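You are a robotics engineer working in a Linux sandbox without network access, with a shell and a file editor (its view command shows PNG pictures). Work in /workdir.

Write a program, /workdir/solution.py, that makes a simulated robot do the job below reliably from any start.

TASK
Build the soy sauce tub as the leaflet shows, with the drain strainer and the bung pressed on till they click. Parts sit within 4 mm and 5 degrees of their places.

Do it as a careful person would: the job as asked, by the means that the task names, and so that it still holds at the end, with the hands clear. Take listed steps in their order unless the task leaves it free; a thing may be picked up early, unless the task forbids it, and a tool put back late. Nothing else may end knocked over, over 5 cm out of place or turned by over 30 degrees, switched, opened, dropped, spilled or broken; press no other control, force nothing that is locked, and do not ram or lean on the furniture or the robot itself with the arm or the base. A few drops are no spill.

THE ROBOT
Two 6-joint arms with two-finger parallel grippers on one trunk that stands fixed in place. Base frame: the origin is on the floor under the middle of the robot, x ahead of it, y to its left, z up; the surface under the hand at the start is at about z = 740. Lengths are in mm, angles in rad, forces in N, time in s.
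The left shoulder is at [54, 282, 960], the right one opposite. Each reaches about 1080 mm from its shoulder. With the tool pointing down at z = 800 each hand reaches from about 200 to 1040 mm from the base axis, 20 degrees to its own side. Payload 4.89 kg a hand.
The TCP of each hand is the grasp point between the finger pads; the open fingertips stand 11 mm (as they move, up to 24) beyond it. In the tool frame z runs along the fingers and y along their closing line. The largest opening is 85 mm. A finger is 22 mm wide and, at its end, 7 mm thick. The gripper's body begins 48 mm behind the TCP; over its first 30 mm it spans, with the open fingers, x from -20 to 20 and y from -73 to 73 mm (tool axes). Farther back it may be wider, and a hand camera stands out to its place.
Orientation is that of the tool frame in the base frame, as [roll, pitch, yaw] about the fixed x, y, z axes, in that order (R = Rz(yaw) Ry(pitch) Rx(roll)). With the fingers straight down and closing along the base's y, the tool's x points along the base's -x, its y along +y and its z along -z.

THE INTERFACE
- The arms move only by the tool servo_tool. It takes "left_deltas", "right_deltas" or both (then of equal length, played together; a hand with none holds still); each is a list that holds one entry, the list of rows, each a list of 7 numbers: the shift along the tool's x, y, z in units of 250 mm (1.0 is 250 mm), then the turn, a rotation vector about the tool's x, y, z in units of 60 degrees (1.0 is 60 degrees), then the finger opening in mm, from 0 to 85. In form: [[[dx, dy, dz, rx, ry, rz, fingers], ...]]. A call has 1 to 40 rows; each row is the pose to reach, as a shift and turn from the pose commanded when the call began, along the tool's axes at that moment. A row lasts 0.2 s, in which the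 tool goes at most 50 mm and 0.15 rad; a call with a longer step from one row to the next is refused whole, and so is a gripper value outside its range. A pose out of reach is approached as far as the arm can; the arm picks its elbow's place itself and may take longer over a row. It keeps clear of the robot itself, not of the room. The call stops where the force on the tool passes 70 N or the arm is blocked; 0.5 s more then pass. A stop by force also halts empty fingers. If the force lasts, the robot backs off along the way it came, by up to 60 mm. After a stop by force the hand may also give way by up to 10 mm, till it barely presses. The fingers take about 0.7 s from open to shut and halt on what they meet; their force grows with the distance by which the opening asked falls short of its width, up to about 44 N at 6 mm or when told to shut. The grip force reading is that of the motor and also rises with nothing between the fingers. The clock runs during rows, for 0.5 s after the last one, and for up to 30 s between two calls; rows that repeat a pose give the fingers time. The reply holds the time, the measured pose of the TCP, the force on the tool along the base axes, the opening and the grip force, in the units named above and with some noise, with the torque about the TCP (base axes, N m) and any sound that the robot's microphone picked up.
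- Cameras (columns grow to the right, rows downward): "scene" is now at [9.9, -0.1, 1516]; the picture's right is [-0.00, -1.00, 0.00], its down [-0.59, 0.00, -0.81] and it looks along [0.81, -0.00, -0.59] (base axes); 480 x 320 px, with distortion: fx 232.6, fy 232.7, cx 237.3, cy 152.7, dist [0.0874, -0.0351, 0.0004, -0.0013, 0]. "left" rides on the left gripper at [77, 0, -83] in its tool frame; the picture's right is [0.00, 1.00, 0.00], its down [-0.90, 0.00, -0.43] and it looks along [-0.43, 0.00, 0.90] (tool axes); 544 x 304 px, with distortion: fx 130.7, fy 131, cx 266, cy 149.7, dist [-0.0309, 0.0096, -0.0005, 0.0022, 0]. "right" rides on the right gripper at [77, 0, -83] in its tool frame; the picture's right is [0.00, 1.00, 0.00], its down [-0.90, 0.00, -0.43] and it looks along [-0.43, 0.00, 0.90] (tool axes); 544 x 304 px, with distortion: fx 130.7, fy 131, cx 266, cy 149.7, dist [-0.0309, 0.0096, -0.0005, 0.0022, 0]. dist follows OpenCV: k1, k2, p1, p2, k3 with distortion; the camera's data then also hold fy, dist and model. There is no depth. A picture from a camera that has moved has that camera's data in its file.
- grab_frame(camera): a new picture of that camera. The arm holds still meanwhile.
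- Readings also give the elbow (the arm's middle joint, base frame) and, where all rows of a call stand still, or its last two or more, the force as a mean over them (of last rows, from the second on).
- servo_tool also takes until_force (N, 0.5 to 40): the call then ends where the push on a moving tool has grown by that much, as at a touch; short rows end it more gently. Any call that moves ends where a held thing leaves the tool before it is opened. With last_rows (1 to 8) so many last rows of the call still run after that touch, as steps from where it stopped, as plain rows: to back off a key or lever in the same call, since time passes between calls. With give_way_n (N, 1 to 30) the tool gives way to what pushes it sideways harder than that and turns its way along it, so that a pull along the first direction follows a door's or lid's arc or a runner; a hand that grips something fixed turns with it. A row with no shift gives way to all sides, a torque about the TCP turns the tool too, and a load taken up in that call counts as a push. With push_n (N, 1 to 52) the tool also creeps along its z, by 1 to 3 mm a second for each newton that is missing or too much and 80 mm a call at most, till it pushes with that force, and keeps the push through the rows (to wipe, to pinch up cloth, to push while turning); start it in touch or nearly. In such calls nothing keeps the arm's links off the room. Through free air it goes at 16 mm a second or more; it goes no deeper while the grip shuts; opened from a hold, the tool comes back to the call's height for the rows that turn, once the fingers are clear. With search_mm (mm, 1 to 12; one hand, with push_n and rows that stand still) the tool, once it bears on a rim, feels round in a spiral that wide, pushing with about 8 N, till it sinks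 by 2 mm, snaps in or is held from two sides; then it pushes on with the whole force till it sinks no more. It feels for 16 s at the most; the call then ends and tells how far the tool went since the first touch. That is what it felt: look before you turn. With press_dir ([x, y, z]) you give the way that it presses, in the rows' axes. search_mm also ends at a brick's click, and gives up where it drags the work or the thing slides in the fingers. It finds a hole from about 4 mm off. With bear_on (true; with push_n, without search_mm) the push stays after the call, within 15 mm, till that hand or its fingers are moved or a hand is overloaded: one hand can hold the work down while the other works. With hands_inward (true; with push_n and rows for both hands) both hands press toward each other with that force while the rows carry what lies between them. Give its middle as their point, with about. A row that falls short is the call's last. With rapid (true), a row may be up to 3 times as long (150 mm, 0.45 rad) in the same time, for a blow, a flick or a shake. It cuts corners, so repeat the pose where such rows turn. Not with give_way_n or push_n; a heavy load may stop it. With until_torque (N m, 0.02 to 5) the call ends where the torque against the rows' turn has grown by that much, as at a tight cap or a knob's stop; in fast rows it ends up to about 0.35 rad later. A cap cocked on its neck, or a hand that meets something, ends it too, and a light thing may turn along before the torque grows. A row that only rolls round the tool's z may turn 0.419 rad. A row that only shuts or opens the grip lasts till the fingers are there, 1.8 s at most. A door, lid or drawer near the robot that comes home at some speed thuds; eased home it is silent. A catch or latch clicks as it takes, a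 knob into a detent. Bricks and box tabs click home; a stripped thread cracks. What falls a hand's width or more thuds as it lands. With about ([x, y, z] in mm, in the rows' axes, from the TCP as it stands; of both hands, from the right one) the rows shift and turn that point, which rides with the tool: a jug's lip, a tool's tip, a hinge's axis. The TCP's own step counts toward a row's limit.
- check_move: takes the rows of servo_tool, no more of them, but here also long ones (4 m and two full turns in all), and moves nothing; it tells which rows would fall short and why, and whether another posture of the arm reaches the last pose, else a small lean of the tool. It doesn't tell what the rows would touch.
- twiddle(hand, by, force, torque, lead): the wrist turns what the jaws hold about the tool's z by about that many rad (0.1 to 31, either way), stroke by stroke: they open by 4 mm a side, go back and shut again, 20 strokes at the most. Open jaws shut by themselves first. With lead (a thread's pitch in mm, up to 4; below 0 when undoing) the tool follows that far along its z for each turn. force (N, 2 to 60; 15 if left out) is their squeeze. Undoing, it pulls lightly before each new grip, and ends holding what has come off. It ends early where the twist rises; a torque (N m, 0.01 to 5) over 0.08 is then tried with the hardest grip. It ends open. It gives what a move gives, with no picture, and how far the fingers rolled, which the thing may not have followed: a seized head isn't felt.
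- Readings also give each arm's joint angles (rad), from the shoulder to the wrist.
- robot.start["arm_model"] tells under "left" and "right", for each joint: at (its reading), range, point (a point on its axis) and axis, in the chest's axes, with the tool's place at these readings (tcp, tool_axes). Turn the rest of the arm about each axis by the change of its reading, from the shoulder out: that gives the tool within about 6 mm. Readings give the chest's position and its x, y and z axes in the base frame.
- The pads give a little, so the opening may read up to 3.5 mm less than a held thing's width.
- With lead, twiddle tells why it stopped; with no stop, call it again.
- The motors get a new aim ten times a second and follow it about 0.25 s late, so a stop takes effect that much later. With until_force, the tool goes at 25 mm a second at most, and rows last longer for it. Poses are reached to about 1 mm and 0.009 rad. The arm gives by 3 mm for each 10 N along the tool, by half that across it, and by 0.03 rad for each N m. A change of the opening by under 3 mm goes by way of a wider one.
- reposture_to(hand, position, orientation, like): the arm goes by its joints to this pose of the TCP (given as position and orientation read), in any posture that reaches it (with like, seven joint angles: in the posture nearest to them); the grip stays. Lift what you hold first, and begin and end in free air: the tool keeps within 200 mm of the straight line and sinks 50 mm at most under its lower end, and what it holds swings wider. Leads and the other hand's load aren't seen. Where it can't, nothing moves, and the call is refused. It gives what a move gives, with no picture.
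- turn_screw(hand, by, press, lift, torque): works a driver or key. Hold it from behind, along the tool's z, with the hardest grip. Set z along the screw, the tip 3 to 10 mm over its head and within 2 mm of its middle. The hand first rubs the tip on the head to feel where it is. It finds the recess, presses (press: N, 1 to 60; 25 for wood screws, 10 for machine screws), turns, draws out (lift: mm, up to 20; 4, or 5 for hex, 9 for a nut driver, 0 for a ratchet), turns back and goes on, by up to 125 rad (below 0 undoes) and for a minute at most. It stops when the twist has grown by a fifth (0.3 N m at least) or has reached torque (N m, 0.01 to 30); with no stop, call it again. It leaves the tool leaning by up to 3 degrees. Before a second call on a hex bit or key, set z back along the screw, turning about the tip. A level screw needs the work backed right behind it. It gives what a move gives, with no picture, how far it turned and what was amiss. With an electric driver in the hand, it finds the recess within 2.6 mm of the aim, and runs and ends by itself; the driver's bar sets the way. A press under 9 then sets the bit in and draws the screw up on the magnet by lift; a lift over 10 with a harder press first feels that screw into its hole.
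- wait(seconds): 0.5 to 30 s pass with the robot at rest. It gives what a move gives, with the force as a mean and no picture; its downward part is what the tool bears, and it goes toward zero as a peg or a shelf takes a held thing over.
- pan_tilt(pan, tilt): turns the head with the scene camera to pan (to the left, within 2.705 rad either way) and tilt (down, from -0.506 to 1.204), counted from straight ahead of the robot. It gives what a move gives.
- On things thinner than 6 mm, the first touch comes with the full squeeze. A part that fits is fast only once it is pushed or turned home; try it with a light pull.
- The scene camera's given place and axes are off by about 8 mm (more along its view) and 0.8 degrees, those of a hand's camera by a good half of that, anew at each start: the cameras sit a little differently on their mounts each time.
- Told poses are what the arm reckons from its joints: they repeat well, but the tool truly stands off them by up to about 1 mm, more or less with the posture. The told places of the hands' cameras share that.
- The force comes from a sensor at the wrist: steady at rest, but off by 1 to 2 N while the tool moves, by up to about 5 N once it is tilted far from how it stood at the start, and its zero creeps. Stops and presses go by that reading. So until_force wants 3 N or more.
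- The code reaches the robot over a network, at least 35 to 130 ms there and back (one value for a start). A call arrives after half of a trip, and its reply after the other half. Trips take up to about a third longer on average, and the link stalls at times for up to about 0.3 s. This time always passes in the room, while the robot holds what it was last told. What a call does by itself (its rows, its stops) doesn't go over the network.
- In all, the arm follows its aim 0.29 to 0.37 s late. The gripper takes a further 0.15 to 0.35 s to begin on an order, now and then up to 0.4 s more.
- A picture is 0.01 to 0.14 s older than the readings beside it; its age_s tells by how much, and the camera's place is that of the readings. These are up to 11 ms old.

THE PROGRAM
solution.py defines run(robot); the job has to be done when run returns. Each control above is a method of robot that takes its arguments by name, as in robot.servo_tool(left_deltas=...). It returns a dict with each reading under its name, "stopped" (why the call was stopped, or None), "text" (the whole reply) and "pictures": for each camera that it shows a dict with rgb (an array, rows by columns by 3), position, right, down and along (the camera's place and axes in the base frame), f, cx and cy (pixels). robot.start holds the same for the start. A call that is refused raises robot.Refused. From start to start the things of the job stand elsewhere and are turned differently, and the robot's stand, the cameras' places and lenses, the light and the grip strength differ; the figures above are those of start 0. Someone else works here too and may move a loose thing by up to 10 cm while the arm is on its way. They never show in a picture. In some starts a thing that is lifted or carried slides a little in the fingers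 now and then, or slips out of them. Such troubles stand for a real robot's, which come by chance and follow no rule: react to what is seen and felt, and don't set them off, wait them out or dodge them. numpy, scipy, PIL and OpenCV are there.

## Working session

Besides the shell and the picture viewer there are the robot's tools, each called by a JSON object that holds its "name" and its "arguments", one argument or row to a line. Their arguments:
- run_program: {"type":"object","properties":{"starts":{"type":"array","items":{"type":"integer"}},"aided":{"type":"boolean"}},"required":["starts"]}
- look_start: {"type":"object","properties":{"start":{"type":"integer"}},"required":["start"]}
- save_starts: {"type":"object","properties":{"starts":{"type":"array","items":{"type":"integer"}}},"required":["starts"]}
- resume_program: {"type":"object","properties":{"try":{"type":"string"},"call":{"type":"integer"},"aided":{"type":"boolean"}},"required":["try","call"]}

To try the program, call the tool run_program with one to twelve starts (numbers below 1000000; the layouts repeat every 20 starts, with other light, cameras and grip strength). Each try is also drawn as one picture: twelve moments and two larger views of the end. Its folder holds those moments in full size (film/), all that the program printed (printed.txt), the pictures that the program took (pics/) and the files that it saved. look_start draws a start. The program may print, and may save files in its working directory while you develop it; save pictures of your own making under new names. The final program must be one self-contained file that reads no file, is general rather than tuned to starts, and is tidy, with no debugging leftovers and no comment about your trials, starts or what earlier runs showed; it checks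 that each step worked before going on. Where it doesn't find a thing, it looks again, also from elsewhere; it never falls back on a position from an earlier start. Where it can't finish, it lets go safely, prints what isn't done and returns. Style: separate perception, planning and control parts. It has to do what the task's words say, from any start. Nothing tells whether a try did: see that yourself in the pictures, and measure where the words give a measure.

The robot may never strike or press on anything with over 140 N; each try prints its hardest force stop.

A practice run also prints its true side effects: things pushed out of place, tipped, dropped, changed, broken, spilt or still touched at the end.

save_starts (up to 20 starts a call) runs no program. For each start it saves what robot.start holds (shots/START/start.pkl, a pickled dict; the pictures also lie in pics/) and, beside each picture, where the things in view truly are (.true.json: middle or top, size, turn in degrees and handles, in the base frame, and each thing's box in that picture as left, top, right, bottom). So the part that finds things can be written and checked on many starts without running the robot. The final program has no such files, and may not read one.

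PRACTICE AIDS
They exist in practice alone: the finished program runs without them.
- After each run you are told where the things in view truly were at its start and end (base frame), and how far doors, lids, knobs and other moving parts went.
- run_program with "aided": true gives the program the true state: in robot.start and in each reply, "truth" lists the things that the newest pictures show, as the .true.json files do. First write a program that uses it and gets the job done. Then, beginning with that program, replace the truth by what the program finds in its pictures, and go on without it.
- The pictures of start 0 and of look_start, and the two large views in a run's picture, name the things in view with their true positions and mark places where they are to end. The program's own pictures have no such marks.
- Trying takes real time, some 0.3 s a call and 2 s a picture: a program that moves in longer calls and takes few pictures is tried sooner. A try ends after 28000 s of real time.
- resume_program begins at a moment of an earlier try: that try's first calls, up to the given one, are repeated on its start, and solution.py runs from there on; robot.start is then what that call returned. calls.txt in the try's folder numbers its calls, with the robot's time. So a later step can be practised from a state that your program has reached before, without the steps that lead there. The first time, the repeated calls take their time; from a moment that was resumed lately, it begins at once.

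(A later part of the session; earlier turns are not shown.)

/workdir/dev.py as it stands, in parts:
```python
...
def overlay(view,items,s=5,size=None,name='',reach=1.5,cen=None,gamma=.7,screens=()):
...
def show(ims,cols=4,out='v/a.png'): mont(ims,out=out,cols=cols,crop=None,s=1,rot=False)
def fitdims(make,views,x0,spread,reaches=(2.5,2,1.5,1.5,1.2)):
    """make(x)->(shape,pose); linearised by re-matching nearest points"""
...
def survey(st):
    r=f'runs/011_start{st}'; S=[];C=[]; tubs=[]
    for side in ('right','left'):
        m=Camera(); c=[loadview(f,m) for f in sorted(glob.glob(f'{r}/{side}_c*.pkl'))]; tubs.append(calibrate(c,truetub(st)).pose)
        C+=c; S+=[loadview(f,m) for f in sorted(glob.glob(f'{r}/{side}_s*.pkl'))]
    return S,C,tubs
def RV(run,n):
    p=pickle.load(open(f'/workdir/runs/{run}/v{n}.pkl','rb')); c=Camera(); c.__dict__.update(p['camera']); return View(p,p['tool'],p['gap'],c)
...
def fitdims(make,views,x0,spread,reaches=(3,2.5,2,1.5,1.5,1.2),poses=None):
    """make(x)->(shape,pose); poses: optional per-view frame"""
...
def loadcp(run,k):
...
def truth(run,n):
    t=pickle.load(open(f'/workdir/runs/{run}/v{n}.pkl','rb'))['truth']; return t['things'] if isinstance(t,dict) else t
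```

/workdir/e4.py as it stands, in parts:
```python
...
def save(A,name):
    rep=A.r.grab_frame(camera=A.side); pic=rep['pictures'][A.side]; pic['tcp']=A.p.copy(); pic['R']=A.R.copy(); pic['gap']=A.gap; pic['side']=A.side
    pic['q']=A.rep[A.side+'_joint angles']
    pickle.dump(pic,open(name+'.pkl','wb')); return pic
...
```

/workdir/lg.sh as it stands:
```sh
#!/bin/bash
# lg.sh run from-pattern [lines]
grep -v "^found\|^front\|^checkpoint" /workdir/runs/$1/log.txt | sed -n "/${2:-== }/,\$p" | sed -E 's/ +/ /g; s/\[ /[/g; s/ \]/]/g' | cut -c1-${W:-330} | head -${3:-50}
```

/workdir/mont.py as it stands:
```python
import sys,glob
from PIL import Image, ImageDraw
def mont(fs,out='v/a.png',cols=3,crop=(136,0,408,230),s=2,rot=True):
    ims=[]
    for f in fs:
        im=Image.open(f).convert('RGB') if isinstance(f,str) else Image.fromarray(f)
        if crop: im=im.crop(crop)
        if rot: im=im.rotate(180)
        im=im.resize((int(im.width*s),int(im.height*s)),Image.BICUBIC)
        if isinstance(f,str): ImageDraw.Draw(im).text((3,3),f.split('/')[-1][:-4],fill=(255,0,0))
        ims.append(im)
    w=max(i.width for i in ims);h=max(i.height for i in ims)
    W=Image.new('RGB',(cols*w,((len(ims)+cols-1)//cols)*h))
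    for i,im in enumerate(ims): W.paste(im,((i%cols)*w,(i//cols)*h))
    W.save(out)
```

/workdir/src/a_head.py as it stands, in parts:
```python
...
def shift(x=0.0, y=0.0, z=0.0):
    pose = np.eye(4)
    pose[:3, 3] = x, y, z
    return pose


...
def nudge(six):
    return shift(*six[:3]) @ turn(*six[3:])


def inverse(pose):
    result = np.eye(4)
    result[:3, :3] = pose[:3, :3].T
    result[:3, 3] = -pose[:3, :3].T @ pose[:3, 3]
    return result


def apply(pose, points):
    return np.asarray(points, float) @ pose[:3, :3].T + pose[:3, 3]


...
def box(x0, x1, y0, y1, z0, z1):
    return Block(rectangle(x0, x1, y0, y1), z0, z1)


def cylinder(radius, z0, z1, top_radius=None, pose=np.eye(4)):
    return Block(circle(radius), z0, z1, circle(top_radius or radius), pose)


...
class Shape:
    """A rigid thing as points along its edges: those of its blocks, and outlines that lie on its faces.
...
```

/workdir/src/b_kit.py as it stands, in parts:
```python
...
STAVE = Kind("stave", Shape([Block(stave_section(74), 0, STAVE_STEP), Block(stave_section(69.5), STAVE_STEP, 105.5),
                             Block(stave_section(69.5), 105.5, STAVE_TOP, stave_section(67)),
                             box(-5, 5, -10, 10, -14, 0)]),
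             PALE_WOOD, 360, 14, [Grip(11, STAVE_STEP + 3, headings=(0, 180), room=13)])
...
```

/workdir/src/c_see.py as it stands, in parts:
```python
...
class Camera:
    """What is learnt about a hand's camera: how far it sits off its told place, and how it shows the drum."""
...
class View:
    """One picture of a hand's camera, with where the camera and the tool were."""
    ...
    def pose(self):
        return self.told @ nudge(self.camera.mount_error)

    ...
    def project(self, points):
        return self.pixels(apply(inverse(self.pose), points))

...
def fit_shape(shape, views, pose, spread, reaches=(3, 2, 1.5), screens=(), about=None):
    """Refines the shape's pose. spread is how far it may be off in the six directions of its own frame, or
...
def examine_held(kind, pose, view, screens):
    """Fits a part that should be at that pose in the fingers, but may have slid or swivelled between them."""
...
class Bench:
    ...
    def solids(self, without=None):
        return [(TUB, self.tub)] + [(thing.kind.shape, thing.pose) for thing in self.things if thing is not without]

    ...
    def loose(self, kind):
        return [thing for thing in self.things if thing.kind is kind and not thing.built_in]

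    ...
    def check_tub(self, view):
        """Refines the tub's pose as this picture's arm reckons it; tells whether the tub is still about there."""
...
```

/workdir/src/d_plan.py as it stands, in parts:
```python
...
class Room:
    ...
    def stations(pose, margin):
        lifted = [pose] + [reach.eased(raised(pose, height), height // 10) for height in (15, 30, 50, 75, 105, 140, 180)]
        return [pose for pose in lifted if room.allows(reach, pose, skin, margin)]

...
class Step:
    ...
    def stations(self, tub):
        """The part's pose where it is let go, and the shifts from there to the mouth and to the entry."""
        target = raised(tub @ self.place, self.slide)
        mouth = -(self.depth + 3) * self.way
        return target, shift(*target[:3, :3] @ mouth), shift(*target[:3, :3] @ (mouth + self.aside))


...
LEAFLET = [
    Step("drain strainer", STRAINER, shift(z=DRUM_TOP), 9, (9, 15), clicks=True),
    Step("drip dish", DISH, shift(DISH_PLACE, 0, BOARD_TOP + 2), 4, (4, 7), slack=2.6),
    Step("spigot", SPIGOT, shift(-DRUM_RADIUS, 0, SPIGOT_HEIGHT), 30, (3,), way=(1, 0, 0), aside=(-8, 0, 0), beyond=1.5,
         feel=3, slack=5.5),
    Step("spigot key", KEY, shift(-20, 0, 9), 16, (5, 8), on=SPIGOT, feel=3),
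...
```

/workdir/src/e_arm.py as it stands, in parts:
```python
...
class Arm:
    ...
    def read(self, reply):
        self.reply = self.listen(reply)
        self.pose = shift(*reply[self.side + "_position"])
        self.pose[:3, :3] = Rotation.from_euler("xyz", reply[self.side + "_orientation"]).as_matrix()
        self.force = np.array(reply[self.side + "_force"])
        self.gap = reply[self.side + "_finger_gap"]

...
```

```bash
cd /workdir; cat > /tmp/t.py <<'E'
exec(open('/workdir/dev.py').read())
for r,ns in (('018_start9',range(61,70)),('018_start1',range(61,67))):
  for n in ns:
    T=truth(r,n); p=pickle.load(open(f'runs/{r}/v{n}.pkl','rb'))
    print(r,n,p['side'],p['tool'][:3,3].round(),[(t['name'],t['centre'],t['yaw']) for t in T if t['name'] in('tub bottom','broad hoop','hoop board','narrow hoop')])
ims=[(RV('018_start9',n).rgb**.8*255).astype(np.uint8) for n in (62,63,64,65,66,67)]
Image.fromarray(np.vstack([np.hstack(ims[i:i+2]) for i in (0,2,4)])).save('v/a.png')
E
python /tmp/t.py; sed -n 255,290p runs/018_start9/calls.txt | cut -c1-170
```

```text
018_start9 61 left [779. -67. 946.] [('tub bottom', [836.0, -69.0, 780.0], -89.0), ('broad hoop', [871.0, -263.0, 763.0], -90.0), ('narrow hoop', [701.0, -263.0, 758.0], -90.0)]
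018_start9 62 left [809. -65. 961.] [('tub bottom', [836.0, -69.0, 780.0], -89.0), ('broad hoop', [871.0, -263.0, 763.0], -90.0), ('narrow hoop', [701.0, -263.0, 758.0], -90.0)]
018_start9 63 right [ 804. -226.  816.] [('tub bottom', [836.0, -69.0, 780.0], -89.0), ('broad hoop', [864.0, -310.0, 763.0], -91.0), ('narrow hoop', [701.0, -263.0, 758.0], -90.0)]
018_start9 64 right [ 897. -311.  937.] [('tub bottom', [836.0, -69.0, 780.0], -89.0), ('broad hoop', [864.0, -310.0, 763.0], -91.0), ('narrow hoop', [701.0, -263.0, 758.0], -90.0)]
018_start9 65 right [ 935. -222.  948.] [('tub bottom', [836.0, -69.0, 780.0], -89.0), ('broad hoop', [864.0, -310.0, 763.0], -91.0), ('narrow hoop', [701.0, -263.0, 758.0], -90.0)]
018_start9 66 right [ 845. -385.  816.] [('tub bottom', [836.0, -69.0, 780.0], -89.0), ('broad hoop', [864.0, -310.0, 763.0], -91.0), ('narrow hoop', [701.0, -263.0, 758.0], -90.0)]
018_start9 67 right [ 835. -138.  974.] [('tub bottom', [900.0, 28.0, 780.0], -86.0), ('broad hoop', [862.0, -75.0, 919.0], -100.0), ('narrow hoop', [701.0, -263.0, 758.0], -90.0)]
018_start9 68 right [ 836. -137.  970.] [('tub bottom', [904.0, 32.0, 780.0], -85.0), ('broad hoop', [846.0, -83.0, 893.0], -90.0), ('narrow hoop', [701.0, -263.0, 758.0], -90.0)]
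018_start9 69 right [ 836. -135.  972.] [('tub bottom', [904.0, 32.0, 780.0], -85.0), ('broad hoop', [815.0, -114.0, 766.0], -99.0), ('narrow hoop', [701.0, -263.0, 758.0], -90.0)]
018_start1 61 left [753. -19. 946.] [('tub bottom', [809.0, -21.0, 780.0], -92.0), ('broad hoop', [871.0, -263.0, 763.0], -90.0), ('narrow hoop', [701.0, -263.0, 758.0], -90.0)]
018_start1 62 left [783. -19. 959.] [('tub bottom', [809.0, -21.0, 780.0], -92.0), ('broad hoop', [871.0, -263.0, 763.0], -90.0), ('narrow hoop', [701.0, -263.0, 758.0], -90.0)]
018_start1 63 right [ 817. -207.  814.] [('tub bottom', [809.0, -21.0, 780.0], -92.0), ('broad hoop', [872.0, -307.0, 763.0], -90.0), ('narrow hoop', [701.0, -263.0, 758.0], -90.0)]
018_start1 64 right [ 898. -310.  937.] [('tub bottom', [809.0, -21.0, 780.0], -92.0), ('broad hoop', [872.0, -307.0, 763.0], -90.0), ('narrow hoop', [701.0, -263.0, 758.0], -90.0)]
018_start1 65 right [ 935. -220.  948.] [('tub bottom', [809.0, -21.0, 780.0], -92.0), ('broad hoop', [872.0, -307.0, 763.0], -90.0), ('narrow hoop', [701.0, -263.0, 758.0], -90.0)]
018_start1 66 right [ 850. -381.  816.] [('tub bottom', [809.0, -21.0, 780.0], -92.0), ('broad hoop', [872.0, -307.0, 763.0], -90.0), ('narrow hoop', [701.0, -263.0, 758.0], -90.0)]
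255 548.2 s grab_frame
256 549.9 s servo_tool
257 550.0 s grab_frame
258 552.8 s servo_tool
259 552.8 s grab_frame
260 555.1 s servo_tool
261 556.6 s servo_tool
262 558.5 s servo_tool
263 563.8 s servo_tool
264 563.8 s grab_frame
265 566.0 s servo_tool
266 567.4 s servo_tool
267 568.9 s servo_tool
268 570.6 s servo_tool
269 570.7 s grab_frame
270 572.7 s servo_tool
271 574.8 s servo_tool
272 576.4 s servo_tool
273 577.9 s servo_tool
274 578.0 s grab_frame
275 581.3 s servo_tool
276 581.3 s grab_frame
277 583.3 s servo_tool
278 584.9 s servo_tool
279 586.8 s servo_tool
280 588.7 s servo_tool
281 591.1 s servo_tool
282 591.1 s grab_frame
283 592.9 s servo_tool
284 593.0 s grab_frame
285 595.9 s servo_tool
286 595.9 s grab_frame
287 597.9 s servo_tool
288 599.5 s servo_tool
289 601.4 s servo_tool
290 606.2 s servo_tool
```

View /workdir/v/a.png

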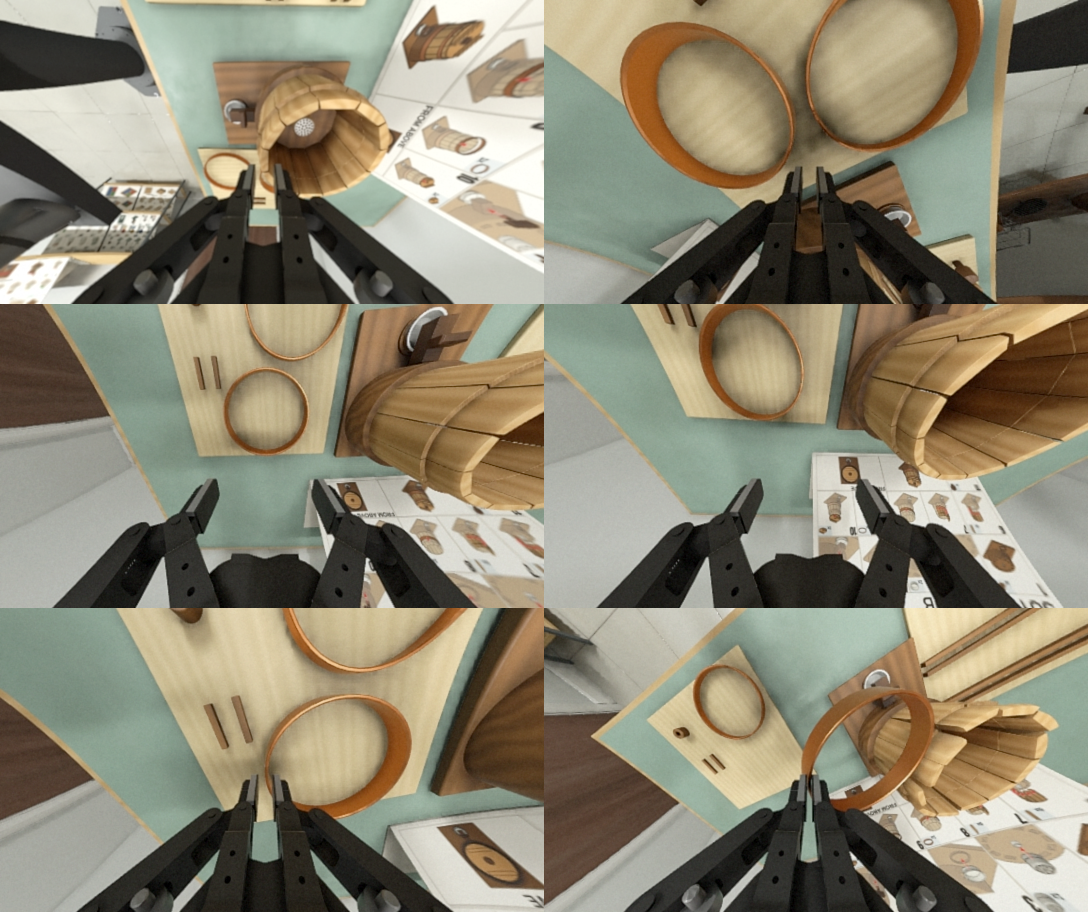

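```bash
cd /workdir; f(){ sed -n "$2p" runs/018_start$1/log.txt | grep -v "torque\|checkpoint\|front" | sed -E 's/ +/ /g; s/\[ /[/g; s/ \]/]/g' | cut -c1-170; echo; }; f 7 18,46; f 7 113,126; f 6 252,275; W=170 ./lg.sh 018_start8 "== broad" 60 | grep -v "torque\|^chest\|^head\|^stopped"; grep -h "lifted" runs/018_start*/log.txt | awk '{print $2}' | sort | uniq -c; grep -c "^lifted" runs/018_start*/log.txt
```

```text
 view 13 45.70
 view 14 49.00
calibrated 0.98 [-4.6 -5.2 -10.8 0.4 -0.4 -0.1] [874.3 -67.3 741.] -6.01
found lid 0.66 [699.2 295.5 757.9] -0.06
found broad hoop 0.69 [870.5 -262.8 751.8] 0.11
found narrow hoop 0.71 [701. -263.2 751.7] -1.23
found drip dish 0.80 [737.5 135.1 752.] 2.60
found bung 0.87 [662.7 164.4 765.7] 1.41
found spigot 0.80 [787.9 -380.9 768.6] 89.98
found drain strainer 0.73 [902.8 -412.8 751.3] -1.06
found spigot key 0.78 [688.6 -410.6 767.8] 0.34
found stave 0.77 [912.1 115.1 766.3] -0.21
found stave 0.78 [912.8 259.2 766.] 0.84
found stave 0.72 [818.2 162.8 765.2] 0.19
found stave 0.71 [912.9 164.4 765.8] 0.56
found stave 0.70 [912. 355.3 766.5] 0.10
found stave 0.65 [818.1 258.7 765.6] -0.92
found stave 0.70 [913.2 211.6 765.5] 1.25
found stave 0.71 [818.1 210.6 765.6] -1.36
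found stave 0.72 [817.3 306.7 762.9] -1.22
found stave 0.72 [912.4 307.2 766.3] -0.37
found stave 0.65 [817.4 355.2 763.3] 1.06
found stave 0.53 [880.9 130.4 763.7] -73.22
rack 0.23 [-0.2 0.8 0.2 0.6 0.1 -0.9 1.3 -1.4 -1.2 -0.4 1.1 -73.2]
== drain strainer right [902.8 -412.8] 10.00 27.10
 view 15 69.80
before pick 0.70 [-0.9 -0.8 -0.1 0. 0. -0.1]

after 0.62 [0.2 -0.2 -0.1 0.3 0. 0.1]
 truth drip dish [-18.3 0. -31.4] -0.00 [48.0, 48.0, 14.0] tub [-1.5 0.2 -0.4]
== stave 1 right [818.2 162.8] 50.00 172.40
 view 27 177.20
before pick 0.38 [0.5 -3.2 -0.3 0. 0. 0.]
 view 28 184.70
 view 29 186.60
found stave 0.73 [818.5 114.2 764.1] 1.43
== stave 1 right [818.5 114.2] 50.00 181.30
 view 30 195.80
before pick 0.55 [-0.4 0.6 -0.1 0. 0. 0.]
gripped 10.80 [0.7 0. 0.9] [-1.6 0.2 0.2]

 view 51 372.30
before pick 0.82 [0.4 -0.8 -0.1 0. 0. -0.]
gripped 10.80 [0.3 -0.4 -0.2] [0.1 -0.4 -0.1]
lifted True 18.84 [-0.1 -0.1 -0.8] [-1. -1. -1.]
 view 52 388.10
in hand 0.84 0.42 [-0.7 0.2 0.1 -0.8 0.3 0.2]
tub 0.78 [1.6 0.1 0.6 0.1 0.1 -0.3]
mouth 0 [0.2 -0.5 -0.3] [-0.6 -0.1 -0.9]
push 10 15.54 [-0. -0.5 15.5] [0.1 -0.6 0.2]
push 16 15.54 [-0. -0.4 15.5] [0.2 -0.3 1.3]
STOP stopped in row 2 (left hand): it sank and bears again, or is held from two sides; the commanded pose is now the measured one [-0.2 -0.2 0.1]
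SEARCH [-0. 1.4 1.8] [-0.2 -0.2 0.1] the left tool went since the first touch: [-0.2, 1.6, -13.6] | stopped in row 2 (left hand): it sank and bears again, or is held from
push 10 1.84 [-0.1 1.4 1.8] [0. -0.4 0.6]
push 16 1.74 [-0.3 0.8 1.7] [0.4 -0.2 0.8]
 view 53 405.10
tub 0.73 [0.3 0.3 0.6 0.1 0.1 -0.1]
after 0.73 [0.4 0.2 -0.8 -0.7 0.2 -0.5]
 truth stave [1. 0.2 -0.8] -0.34 [37.0, 16.0, 124.0] tub [-1.2 0.1 -0.7]
== stave 10 left [818.5 306.3] 20.00 405.10
 view 54 412.80
before pick 0.70 [-0.2 -1.6 0. 0. 0. -0.]
gripped 10.80 [-0.4 -0.5 -0.1] [0.9 0.1 -0.1]

== broad hoop right [870. -263.1] 0.00 256.10
 view 66 508.30
before pick 0.76 [0.5 -1. 0.8 0. 0. 0.1]
gripped 3.90 [0.5 -0. 0.3] [-0.4 0.3 0.7]
lifted True 18.99 [0. -0.3 -1.8] [8. 12. -3.]
STOP stopped in row 8 (right hand): the held thing left the tool; the commanded pose is now the measured one [0.1 0. 0.1]
DROPPED [870.5 -264.2 904.5] s allow a turn about the tool's z of: [4.014, -1.92]
 view 67 519.10
 view 68 520.90
== broad hoop right [862.6 -260.2] 0.00 520.90
 view 69 523.70
before pick 0.68 [-0.1 -0.1 0.4 0. 0. -0.9]
gripped 4.30 [0.1 -0. 0.1] [0.1 -0.4 1.2]
lifted True 18.58 [-0.2 -0.2 -2.2] [-9. -1. -1.]
 view 70 534.20
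in hand 0.47 0.56 [0.1 -0.8 0.6 0.8 0.4 -0.5]
SLID? 0.64 [-0.5 -2.7 -9.5 -3.1 0.2 -0.1]
tub 0.86 [0.5 0.4 0.1 -0. -0. -0.3]
mouth 0 [-0.4 -0.2 -0.7] [0. -0.5 -1.9]
push 4 0.13 [-0.7 -0.6 0.1] [-0.3 0. -1.5]
 view 71 541.60
tub 0.89 [-0. -0. 0.3 0. 0.1 -0.]
after 0.85 [-1.1 -0.9 0.4 0.1 -0.2 0.1]
 truth broad hoop [-0.8 0.5 -0.3] 0.03 [156.0, 156.0, 26.0] tub [-0.6 0.2 -0.4]
== narrow hoop right [700.7 -263.4] 0.00 541.60
 view 72 544.50
before pick 0.74 [-0.2 0.4 0.7 0. 0. -0.3]
gripped 4.30 [0.4 0.2 -0.2] [-0.3 -0.3 0.1]
lifted True 18.48 [0. -0.2 -1.2] [-3. 5. 0.]
 view 73 555.50
in hand 0.60 0.51 [-1. -0.3 -0.2 0.2 0. -0.2]
SLID? 0.79 [-0.4 -1. -6.4 -2.1 1.3 -0.7]
tub 0.85 [0.1 0. 0.2 0. 0.1 -0.]
mouth 0 [-0.3 -0.2 0.3] [0.2 -0.5 -0.9]
push 4 -0.25 [0.5 -0.2 -0.2] [-0.3 -0.6 -0.8]
 view 74 562.10
tub 0.88 [-0.2 -0.1 0.5 0. 0.1 -0.]
after 0.81 [-0.2 0.1 0. -0.5 -0.2 -0.2]
 truth narrow hoop [-0.3 0.9 -0.5] 0.06 [147.0, 147.0, 16.0] tub [-0.5 0.2 -0.5]
== lid left [697.5 287.3] 25.00 505.10
 view 75 569.30
before pick 0.63 [1.2 -1. -0.7 0. 0. 1.2]
gripped 12.10 [-0.6 -0.6 0.5] [0.8 -0.8 -1.5]
lifted True 19.60 [0.7 -0.3 -3.1] [-12. 11. -3.]
 view 76 580.20
in hand 0.71 0.66 [-0. 0.6 0.7 -0.3 -1.6 0.3]
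tub 0.59 [0.3 0. -0. -0.1 0.1 0.6]
mouth 0 [-0.3 -0.1 0.4] [0.7 -0.5 -1.3]
push 5 0.37 [0.2 -0.2 0.4] [0.8 -0.5 0.2]
 view 77 586.60
tub 0.67 [0.3 -0.6 0.2 -0.1 -0. 0.4]
after 0.65 [1.2 -0.3 -0.3 -0.2 -1. 0.8]
      1 False
    148 True
runs/018_start1/log.txt:20
runs/018_start10/log.txt:20
runs/018_start11/log.txt:18
runs/018_start3/log.txt:20
runs/018_start6/log.txt:16
runs/018_start7/log.txt:13
runs/018_start8/log.txt:21
runs/018_start9/log.txt:21
```

```bash
cd /workdir; sed -n "276,290p" runs/018_start6/log.txt | sed -E 's/ +/ /g' | cut -c1-150; cat > /tmp/s.py <<'E'
import re,glob,numpy as np
np.set_printoptions(precision=1,suppress=True,linewidth=200)
num=lambda s:np.array([float(x) for x in re.findall(r'-?\d+\.?\d*',s)])
for f in sorted(glob.glob('/workdir/runs/018_start*/log.txt')):
    for blk in open(f).read().split('\n== ')[1:]:
        L=blk.split('\n')
        if not L[0].startswith('stave'): continue
        g=lambda k:[l for l in L if l.strip().startswith(k)]
        if not g('after'): continue
        ih=num(g('in hand')[0]); P=[num(l) for l in g('push')]; S=g('SEARCH'); af=num(g('after')[0]); bp=num(g('before')[0])
        h=L[0].split()
        if S or np.abs(ih[2:5]).max()>1.9 or abs(ih[7])>1.5 or P[0][1]>3:
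            print(f.split('start')[1][:2].strip('/'),h[1],h[2][0],h[-2][:2],'pre',bp[:3],'ih',ih[:1],ih[2:],'push',P[0][1],P[-1][1:5],'S' if S else '','v',[int(num(l)[0]) for l in g('view')])
E
python /tmp/s.py
```

```text
 torque [-4. 10. 5.]
lifted True 18.89 [ 1. 0. -0.9] [-1. 13. 3.]
 view 55 425.40
in hand 0.76 0.78 [ 0.8 2.4 -0.1 0.1 0.2 0. ]
tub 0.91 [-1. 0.9 0.8 -0. -0. 0.2]
mouth 0 [-0.7 0.2 -0.2] [-0.1 0.1 0. ]
push 10 1.35 [-0.6 -0. 1.3] [0.9 0.2 0.9]
push 16 1.25 [-0.9 -0. 1.2] [-0.1 0.7 14.2]
 view 56 435.40
tub 0.87 [ 0. 0. 0.6 -0. 0. 0.1]
after 0.77 [ 0.8 -0.2 -0.1 -0.9 0.2 -0.5]
 truth stave [ 0.1 0.5 -0.7] 360.41 [37.0, 16.0, 124.0] tub [-0.1 -0.6 -0.6]
checkpoint 14 call 226
== stave 11 left [828. 255.9] 15.00 435.40
 view 57 440.20
1 2 r 35 pre [ 0.7  0.1 -2. ] ih [0.6] [ 0.4  2.2 -0.1  0.6  0.3 -0.7] push 13.87 [ 1.2 -0.3 -1.   1.2]  v [30, 31, 32]
1 4 l 35 pre [ 0.8  1.  -2.7] ih [0.7] [0.6 3.  0.1 0.8 0.1 1.1] push 1.43 [ 1.2 -1.4 -0.8  1.2]  v [36, 37, 38]
1 9 l 0. pre [ 0.8  0.4 -0.7] ih [0.8] [-1.1 -2.9  1.2 -1.7  0.9 -0.5] push 15.98 [2.3 3.7 1.6 2.3] S v [51, 52, 53]
1 10 l 15 pre [ 0.7  0.9 -2.1] ih [0.7] [ 0.9  2.8 -0.3 -0.   0.   0.5] push 1.55 [ 1.4 -0.6 -0.1  1.4]  v [54, 55, 56]
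1 11 l 5. pre [ 0.8  0.1 -0.4] ih [0.9] [ 0.1  1.7 -0.8 -0.3  0.3 -2.5] push 0.14 [ 0.1 -0.  -0.1  0.1]  v [57, 58, 59]
10 3 r 50 pre [ 0.8  0.4 -1.3] ih [0.8] [-0.3 -0.6  0.1  0.2 -0.1  1.7] push 0.47 [ 0.5 -0.6  0.   0.5]  v [33, 34, 35]
10 7 l 30 pre [0.7 1.  1.2] ih [0.8] [ 0.3 -2.4 -0.4 -0.5  0.5  0.2] push 0.76 [ 0.5 -0.1 -0.3  0.5]  v [45, 46, 47]
10 8 l 35 pre [0.8 0.9 1.6] ih [0.8] [ 1.3 -2.5  0.  -1.  -0.4 -0.8] push 1.73 [ 1.4 -0.8 -0.9  1.4]  v [48, 49, 50]
10 9 l 40 pre [0.7 0.1 1.3] ih [0.8] [ 0.5 -2.5 -0.3 -0.5  0.2 -1.2] push 1.13 [ 0.9 -0.6 -0.7  0.9]  v [51, 52, 53]
3 11 l 10 pre [ 0.8 -0.2  0.5] ih [0.8] [-1.2 -1.5 -0.3 -0.3  1.1  0.9] push 14.2 [0.3 2.9 1.6 0.3] S v [57, 58, 59]
6 6 l 25 pre [0.8 1.2 1.7] ih [0.8] [-1.3 -1.  -0.2 -0.3  0.8  0.8] push 13.61 [ 1.  -0.4 -0.2  1. ]  v [42, 43, 44]
6 7 l 15 pre [0.7 1.2 1.4] ih [0.8] [-0.3 -3.8 -0.9 -2.3  0.1  1. ] push 2.3 [ 2.3 -0.8 -0.7  2.3]  v [45, 46, 47]
6 9 l 0. pre [ 0.8  0.4 -0.8] ih [0.8] [-0.7  0.2  0.1 -0.8  0.3  0.2] push 15.54 [ 1.7 -0.3  0.8  1.7] S v [51, 52, 53]
6 10 l 20 pre [ 0.7 -0.2 -1.6] ih [0.8] [ 0.8  2.4 -0.1  0.1  0.2  0. ] push 1.35 [ 1.2 -0.9 -0.   1.2]  v [54, 55, 56]
6 11 l 15 pre [ 0.9  0.7 -1.2] ih [0.8] [-0.8  1.1 -1.2 -0.4  0.7  2. ] push 17.47 [ 2.   4.2 -0.3  2. ] S v [63, 64, 65, 66, 67, 68]
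7 2 r 50 pre [ 0.5  0.6 -3.2] ih [0.7] [0.6 3.1 0.3 1.4 0.3 1. ] push 1.11 [ 0.5 -0.6 -1.6  0.5]  v [33, 34, 35]
7 3 r 50 pre [ 0.6  0.5 -1.2] ih [0.7] [0.1 0.8 0.1 0.3 0.4 2. ] push 0.5 [ 0.5 -0.5  0.1  0.5]  v [36, 37, 38]
7 9 l 0. pre [ 0.8  1.1 -0.9] ih [0.9] [-0.1  2.6 -0.7  0.8 -0.  -0.2] push 13.88 [ 0.4 -0.9 -3.6  0.4] S v [57, 58, 59]
8 3 r 50 pre [ 0.8  1.1 -2.1] ih [0.9] [ 0.2  1.1 -0.2  1.1  0.4  1.6] push 0.64 [ 0.6 -1.  -0.6  0.6]  v [36, 37, 38]
8 11 l 10 pre [0.8 0.7 0. ] ih [0.8] [-1.4 -0.2  0.3 -0.   1.1  0.9] push 15.63 [1.5 2.6 1.8 1.5] S v [60, 61, 62]
9 1 r 50 pre [ 0.7  0.2 -3.3] ih [0.8] [-0.4 -0.   0.2  0.5  0.5  1.7] push 1.35 [ 1.1  0.2 -1.3  1.1]  v [27, 28, 29]
9 3 r 50 pre [ 0.7  0.7 -2.8] ih [0.8] [ 0.   1.6 -0.2  1.2  0.4  1.6] push 0.75 [ 0.1 -1.1 -0.5  0. ]  v [33, 34, 35]
9 10 l 40 pre [ 0.7 -0.1 -0.6] ih [0.8] [ 0.5 -2.3  0.8 -1.4 -0.   2. ] push 4.74 [ 2.2 -2.   1.3  2.2] S v [54, 55, 56]
9 11 l 20 pre [ 0.8  0.3 -0.5] ih [0.7] [-1.4  2.7 -1.4  0.2  1.3  0.9] push 0.85 [ 0.7  0.  -0.5  0.6]  v [57, 58, 59]
9 12 l 10 pre [ 0.8  0.8 -0.4] ih [0.8] [-1.4  2.3 -1.7  0.   1.1  0. ] push 0.36 [ 0.4 -0.2 -0.6  0.4]  v [60, 61, 62]
```

```bash
cd /workdir
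cat > /tmp/t.py <<'E'
exec(open('/workdir/dev.py').read())
r='018_start1'
T={}
for n in range(0,78):
    for t in truth(r,n) or []: T.setdefault(t['name'],t)
for k,t in T.items(): print(k,t['centre'],t['size'],t['yaw'],t.get('foot_top_z'))
def ortho(v,x0,x1,y0,y1,z,s):
    X,Y=np.meshgrid(np.arange(x1,x0,-1/s),np.arange(y1,y0,-1/s),indexing='ij'); P=np.stack([X,Y,0*X+z],-1)
    im=cv2.remap(v.rgb,v.project(P).astype(np.float32),None,cv2.INTER_CUBIC); im=np.ascontiguousarray((np.clip(im,0,1)**.8*255).astype(np.uint8))
    for x in range(int(x0//50+1)*50,x1,50): cv2.putText(im,'-%d'%x,(0,int((x1-x)*s)+4),0,.35,(255,0,0),1)
    for y in range(int(y0//50+1)*50,y1,50): cv2.putText(im,'|%d'%y,(int((y1-y)*s)-1,10),0,.35,(255,0,0),1)
    return im
a=ortho(RV(r,59),580,990,30,450,750,1.3); b=ortho(RV(r,76),580,990,30,450,750,1.3); c=ortho(RV(r,64),580,990,-530,-110,750,1.3); d=ortho(RV(r,70),580,990,-530,-110,750,1.3)
ims=[(RV(r,n).rgb**.8*255).astype(np.uint8) for n in (72,75,60,57)]
A=np.hstack([ortho(RV(r,7),580,990,30,450,750,1.3),ortho(RV(r,0),580,990,-530,-110,750,1.3)])[:,:1088]
Image.fromarray(np.vstack([A,np.hstack(ims[:2]),np.hstack(ims[2:])])).save('v/a.png')
E
python /tmp/t.py
```

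```text
tub bottom [809.0, -21.0, 780.0] [176.0, 248.0, 81.0] -92.0 [740.0, 821.0]
stave [820.0, 355.0, 812.0] [37.0, 16.0, 124.0] -90.0 [750.0, 874.0]
broad hoop [871.0, -263.0, 763.0] [156.0, 156.0, 26.0] -90.0 [750.0, 776.0]
narrow hoop [701.0, -263.0, 758.0] [147.0, 147.0, 16.0] -90.0 [750.0, 766.0]
drip dish [738.0, 135.0, 757.0] [48.0, 48.0, 14.0] -90.0 [750.0, 764.0]
```

View /workdir/v/a.png

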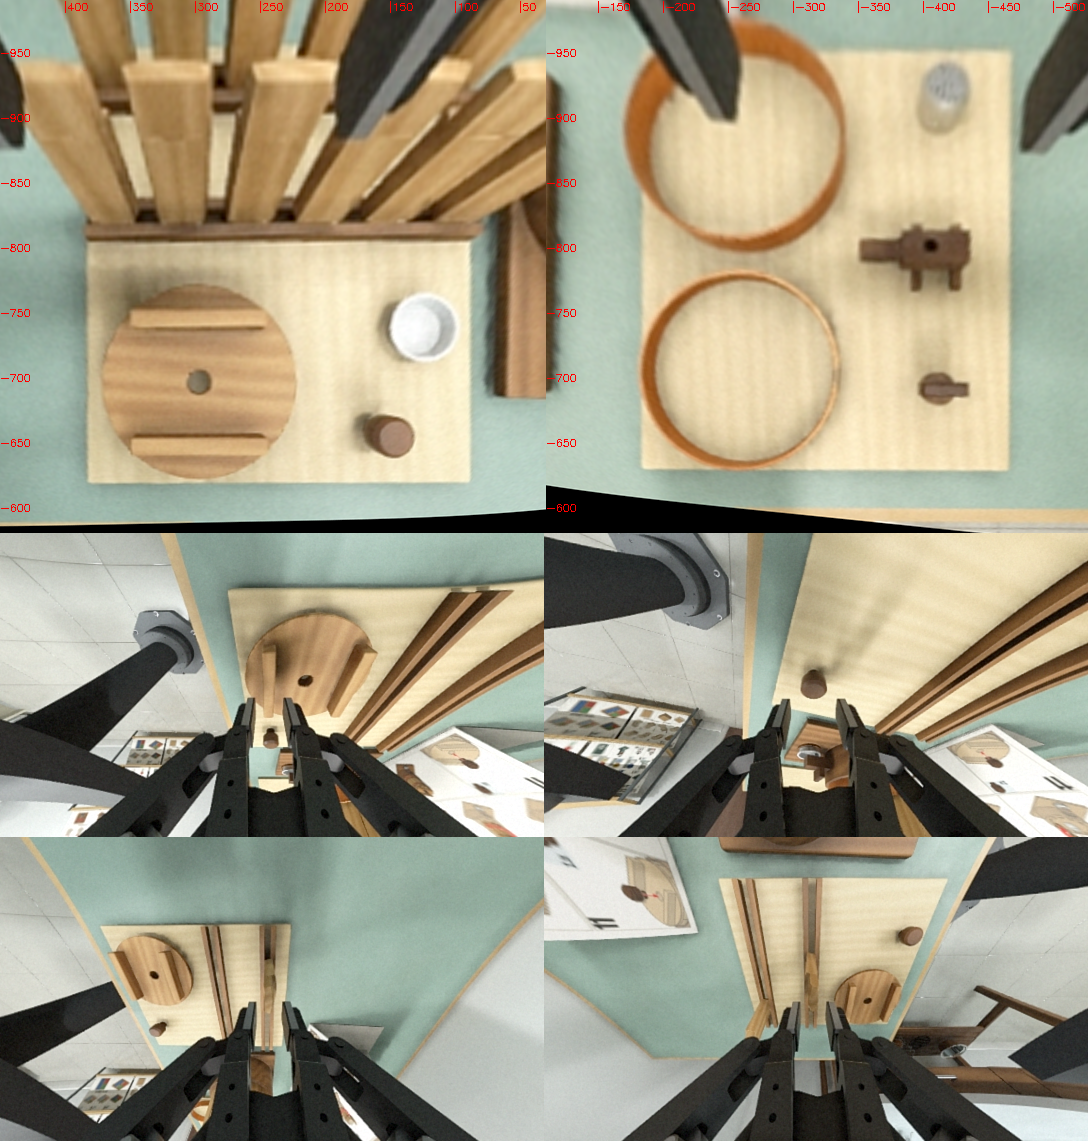

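```bash
cd /workdir; cat > /tmp/t.py <<'E'
exec(open('/workdir/dev.py').read())
r='018_start1'
def rack(x):
    x0,x1,y0,y1,t,a,g,w,h,ry0,ry1,d=x
    B=[box(x0,x1,y0,y1,0,t)]
    for c in (a,a+d):
        B+=[box(c-g-w,c-g,ry0,ry1,t,h),box(c+g,c+g+w,ry0,ry1,t,h)]
    return Shape(B,spacing=5),shift(0,0,740)
V=[RV(r,n) for n in (57,60,72,75,73,76,77,62)]
x,s=fitdims(rack,V,[619,953,88,383,10,818,5.5,8,24,90,380,95],[3,5,3,3,1,2,1,2,2,3,3,1],(4,3,2.5,2,1.5,1.5)); print(x,s)
ims=[overlay(v,[rack(x)],None,(540,300)) for v in V[:4]]
def board(x):
    x0,x1,y0,y1,t,a,b,c,d,w,h,kx,ky,kr,kh=x
    return Shape([box(x0,x1,y0,y1,0,t),box(a,b,c-w,c+w,t,h),box(a,b,d-w,d+w,t,h),cylinder(kr,t,kh,pose=shift(kx,ky))],spacing=4),shift(0,0,740)
V=[RV(r,n) for n in (64,65,66,69,70,67)]
x,s=fitdims(board,V,[629,952,-467,-183,10,765,811,-393,-421,4,18,688.5,-410,12.4,28],[3,3,3,3,1,4,4,3,3,2,2,2,2,1,2],(4,3,2.5,2,1.5,1.5)); print(x,s)
ims+=[overlay(v,[board(x)],None,(540,300)) for v in (V[0],V[2])]
show(ims,2)
b,_=loadcp(r,0); print([(t.kind.name,t.pose[:3,3].round(1)) for t in b.things[:10]])
for n in (76,77,70,67):
    print([(t['name'],t['centre'],t['size']) for t in truth(r,n) if 'board' in t['name'] or 'rack' in t['name']])
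E
python /tmp/t.py
```

```text
[624.02 953.07  91.8  383.63   9.78 818.72   5.77   8.    25.02  91.14 380.84  95.  ] 0.7267459591338823
[ 623.66  951.88 -468.88 -180.71   10.46  762.83  813.13 -394.5  -424.75    5.53   15.87  687.62 -410.23   12.04   29.03] 0.7592267135325131
[('lid', array([700.5, 295.5, 757.9])), ('broad hoop', array([ 871. , -262.9,  751.1])), ('narrow hoop', array([ 700.8, -263.2,  751.2])), ('drip dish', array([738.9, 135.6, 751.1])), ('bung', array([663. , 164.4, 764.7])), ('spigot', array([ 787.9, -380.9,  768.9])), ('drain strainer', array([ 902.9, -413.9,  751. ])), ('spigot key', array([ 687.7, -410.6,  767.8])), ('stave', array([913.6, 355. , 765.3])), ('stave', array([913.3, 258.7, 765.8]))]
[]
[]
[]
[]
```

View /workdir/v/a.png

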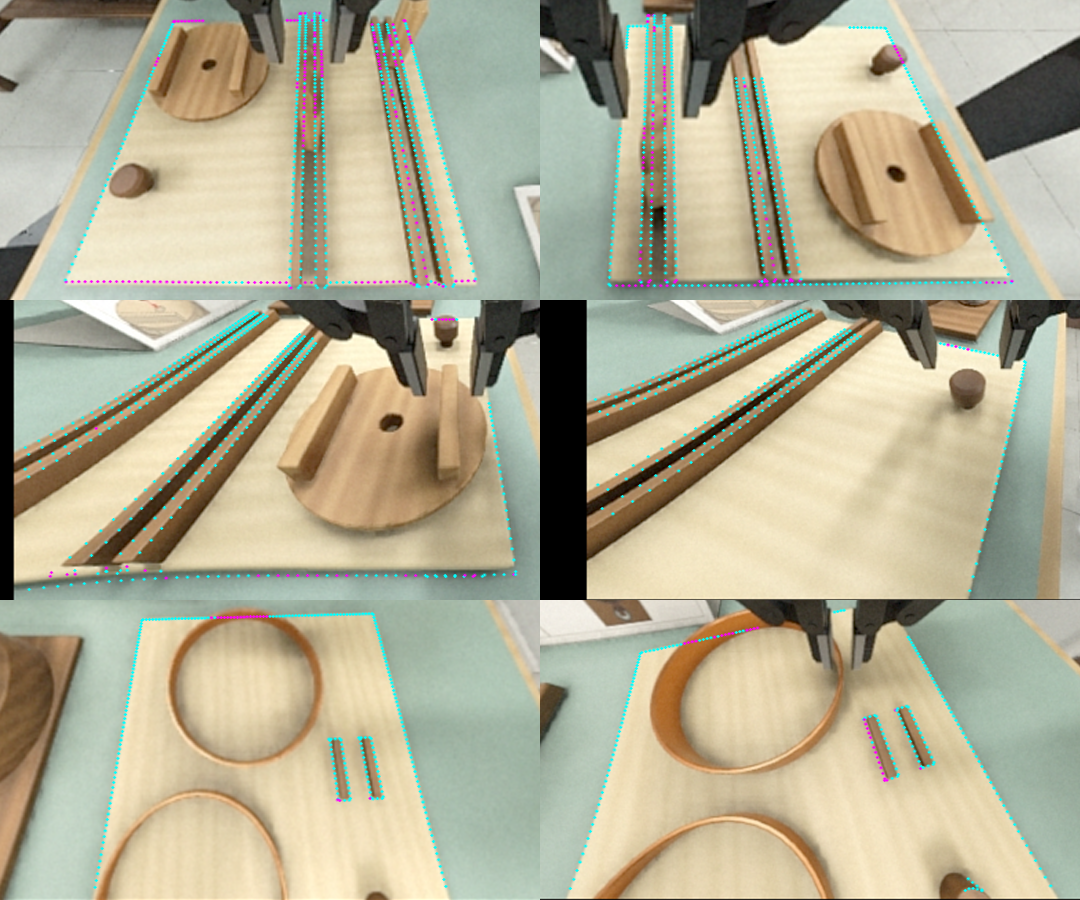

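```bash
cd /workdir
cat > /tmp/ih.py <<'E'
exec(open('/workdir/dev.py').read())
import re
num=lambda s:np.array([float(x) for x in re.findall(r'-?\d+\.?\d*',s)])
D=[]
for f in sorted(glob.glob('/workdir/runs/018_start*/log.txt')):
    run=f.split('/')[-2]
    for blk in open(f).read().split('\n== ')[1:]:
        L=blk.split('\n')
        if not L[0].startswith('stave'): continue
        g=lambda k:[l for l in L if l.strip().startswith(k)]
        if not g('after'): continue
        k=int(L[0].split()[1])+3; step=LEAFLET[k]; b,arms=loadcp(run,k); vs=[int(num(l)[0]) for l in g('view')]
        xy=num(L[0].split('[')[1])[:2]; th=min(b.loose(STAVE),key=lambda t:np.linalg.norm(t.pose[:2,3]-xy))
        if np.linalg.norm(th.pose[:2,3]-xy)>1: continue
        ih=num(g('in hand')[0])[2:]; bp=num(g('before')[0])[1:]; v=RV(run,vs[1]); tg,_,en=step.stations(b.tub)
        fit=examine_held(STAVE,en@tg,v,b.solids(th)); exp=fit.pose@inverse(nudge(ih))
        T=truth(run,vs[1]); c=apply(exp,(2,0,48)); ts=min(T,key=lambda t:np.linalg.norm(t['centre']-c)); tt=[t for t in T if t['name']=='tub bottom']
        D.append(dict(run=run,k=k,vs=vs,exp=exp,bp=bp,fit=fit.pose,ts=ts,tt=tt and tt[0],lean=float(L[0].split()[-2]),side=L[0].split()[2],P=[num(l) for l in g('push')],S=len(g('SEARCH')),th=th.pose))
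pickle.dump(D,open('/tmp/ih.pkl','wb')); print(len(D))
E
python /tmp/ih.py
cat > /tmp/ih2.py <<'E'
exec(open('/workdir/dev.py').read())
D=pickle.load(open('/tmp/ih.pkl','rb'))
_solve=solve; NE=[1e9]
def solve(res,start,spread,w,soft): return _solve(res,start,spread,w*min(1,NE[0]/max(w.sum(),1)),soft)
R={}
for d in D:
    if not d['tt'] or np.linalg.norm(d['ts']['centre']-apply(d['exp'],(2,0,48)))>10: continue
    b,_=loadcp(d['run'],d['k']); th=min(b.things,key=lambda t:np.linalg.norm(t.pose-d['th'])); b.things.remove(th); v=RV(d['run'],d['vs'][1]); NE[0]=1e9; b.check_tub(v); sc=b.solids()
    sur=d['exp']@shift(0,-d['bp'][1],0); pads=v.tool@shift(z=14)
    E={'exp':d['exp'],'sur':sur,'fit':d['fit']}
    for ne in (8,25,80):
        NE[0]=ne; E['s%d'%ne]=fit_shape(STAVE.shape,[v],sur,(1,.3,.7,.3,.5,.3),(3,2,1.5),sc,pads).pose
    E['e25']=fit_shape(STAVE.shape,[v],d['exp'],(1.5,.3,.7,.3,.5,.3),(3,2,1.5),sc,pads).pose
    NE[0]=1e9; E['s3dof']=fit_shape(STAVE.shape,[v],sur,(1,0,.7,0,.5,0),(3,2,1.5),sc,pads).pose
    off=d['P'][-1][2:5]@d['exp'][:3,:3]; ten=apply(d['fit'],(0,0,-14))@d['exp'][:3,:3]-off
    for k,p in E.items():
        e1=((apply(p,(2.1,0,48))-apply(b.tub,(-36,0,40)))-(np.array(d['ts']['centre'])-d['tt']['centre']))@p[:3,:3]
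        R.setdefault(k,[]).append(np.r_[e1,apply(p,(0,0,-14))@d['exp'][:3,:3]-ten,d['lean'],d['S']])
for k,r in R.items():
    r=np.array(r); lo=r[:,6]<20; S=r[:,7]>0
    print('%5s'%k,len(r),'truth mean',r[:,:3].mean(0),'sd',r[:,:3].std(0),'max',np.abs(r[:,:3]).max(0),'| lowlean rms',np.sqrt((r[lo,:2]**2).mean(0)),'| seat rms',np.sqrt((r[:,3:6]**2).mean(0)),'searched',np.sqrt((r[S,3:5]**2).mean(0)))
E
python /tmp/ih2.py
```

```text
91
  exp 91 truth mean [0.3  0.08 1.35] sd [0.7  1.48 0.96] max [1.87 3.45 5.19] | lowlean rms [0.9  1.47] | seat rms [0.88 1.87 1.42] searched [1.46 0.89]
  sur 91 truth mean [0.3  0.21 1.35] sd [0.7  1.19 0.96] max [1.87 2.77 5.19] | lowlean rms [0.9  1.08] | seat rms [0.88 1.11 1.42] searched [1.46 1.39]
  fit 91 truth mean [0.48 0.08 1.16] sd [0.51 0.92 0.84] max [1.52 2.57 4.82] | lowlean rms [0.75 0.94] | seat rms [0.74 1.   1.17] searched [2.33 2.27]
   s8 91 truth mean [0.42 0.23 1.24] sd [0.59 1.   0.94] max [1.69 2.67 5.19] | lowlean rms [0.81 0.94] | seat rms [0.72 0.99 1.33] searched [1.38 1.41]
  s25 91 truth mean [0.51 0.21 1.13] sd [0.53 0.83 0.94] max [1.63 2.13 5.24] | lowlean rms [0.78 0.86] | seat rms [0.68 0.92 1.25] searched [1.39 1.46]
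  s80 91 truth mean [0.56 0.2  1.09] sd [0.51 0.76 0.88] max [1.75 1.91 5.25] | lowlean rms [0.76 0.83] | seat rms [0.67 0.88 1.18] searched [1.62 1.63]
  e25 91 truth mean [0.55 0.14 1.32] sd [0.51 0.89 0.92] max [1.72 2.45 5.47] | lowlean rms [0.75 0.88] | seat rms [0.67 1.08 1.35] searched [1.63 1.59]
s3dof 91 truth mean [0.3  0.03 1.16] sd [0.7  0.73 1.01] max [1.87 1.77 5.19] | lowlean rms [0.9  0.73] | seat rms [0.88 0.96 1.29] searched [1.46 1.74]
```

```bash
cd /workdir
cat > /tmp/t.py <<'E'
exec(open('/workdir/dev.py').read())
for r in sorted(glob.glob('runs/018_start*')):
    r=r[5:]; out=[]
    for n in range(60,85):
        if not os.path.exists(f'runs/{r}/v{n}.pkl'): break
        out+=[(t['name'][0],t['tilt']) for t in truth(r,n) if 'hoop' in t['name'] and t['centre'][2]>910]
    print(r,out)
d=pickle.load(open('shots/1/start.pkl','rb')); v=View(d['pictures']['scene'],shift(z=5000),85,Camera())
X,Y=np.meshgrid(np.arange(1500,450,-2.),np.arange(1000,-1000,-2.),indexing='ij'); im=cv2.remap(v.rgb,v.project(np.stack([X,Y,0*X+740],-1)).astype(np.float32),None,cv2.INTER_CUBIC); im=np.ascontiguousarray((np.clip(im,0,1)*255).astype(np.uint8))
for x in range(500,1500,100): cv2.putText(im,'-%d'%x,(0,(1500-x)//2+4),0,.35,(255,0,0),1)
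for y in range(-900,1000,100): cv2.putText(im,'|%d'%y,((1000-y)//2-1,10),0,.35,(255,0,0),1)
row=np.hstack([cv2.resize(pickle.load(open(f'shots/{s}/start.pkl','rb'))['pictures']['scene']['rgb'][90:230,130:350],(100,64),interpolation=cv2.INTER_AREA) for s in range(10)])
row2=np.hstack([cv2.resize(pickle.load(open(f'shots/{s}/start.pkl','rb'))['pictures']['scene']['rgb'][90:230,130:350],(100,64),interpolation=cv2.INTER_AREA) for s in range(10,20)])
Image.fromarray(np.vstack([im,row,row2])).save('v/a.png')
E
python /tmp/t.py
```

```text
018_start1 [('b', 3), ('n', 3)]
018_start10 [('b', 10), ('n', 4)]
018_start11 [('b', 5)]
018_start3 [('b', 4), ('n', 4)]
018_start6 []
018_start7 []
018_start8 [('b', 5), ('n', 4)]
018_start9 [('b', 20), ('n', 3)]
```

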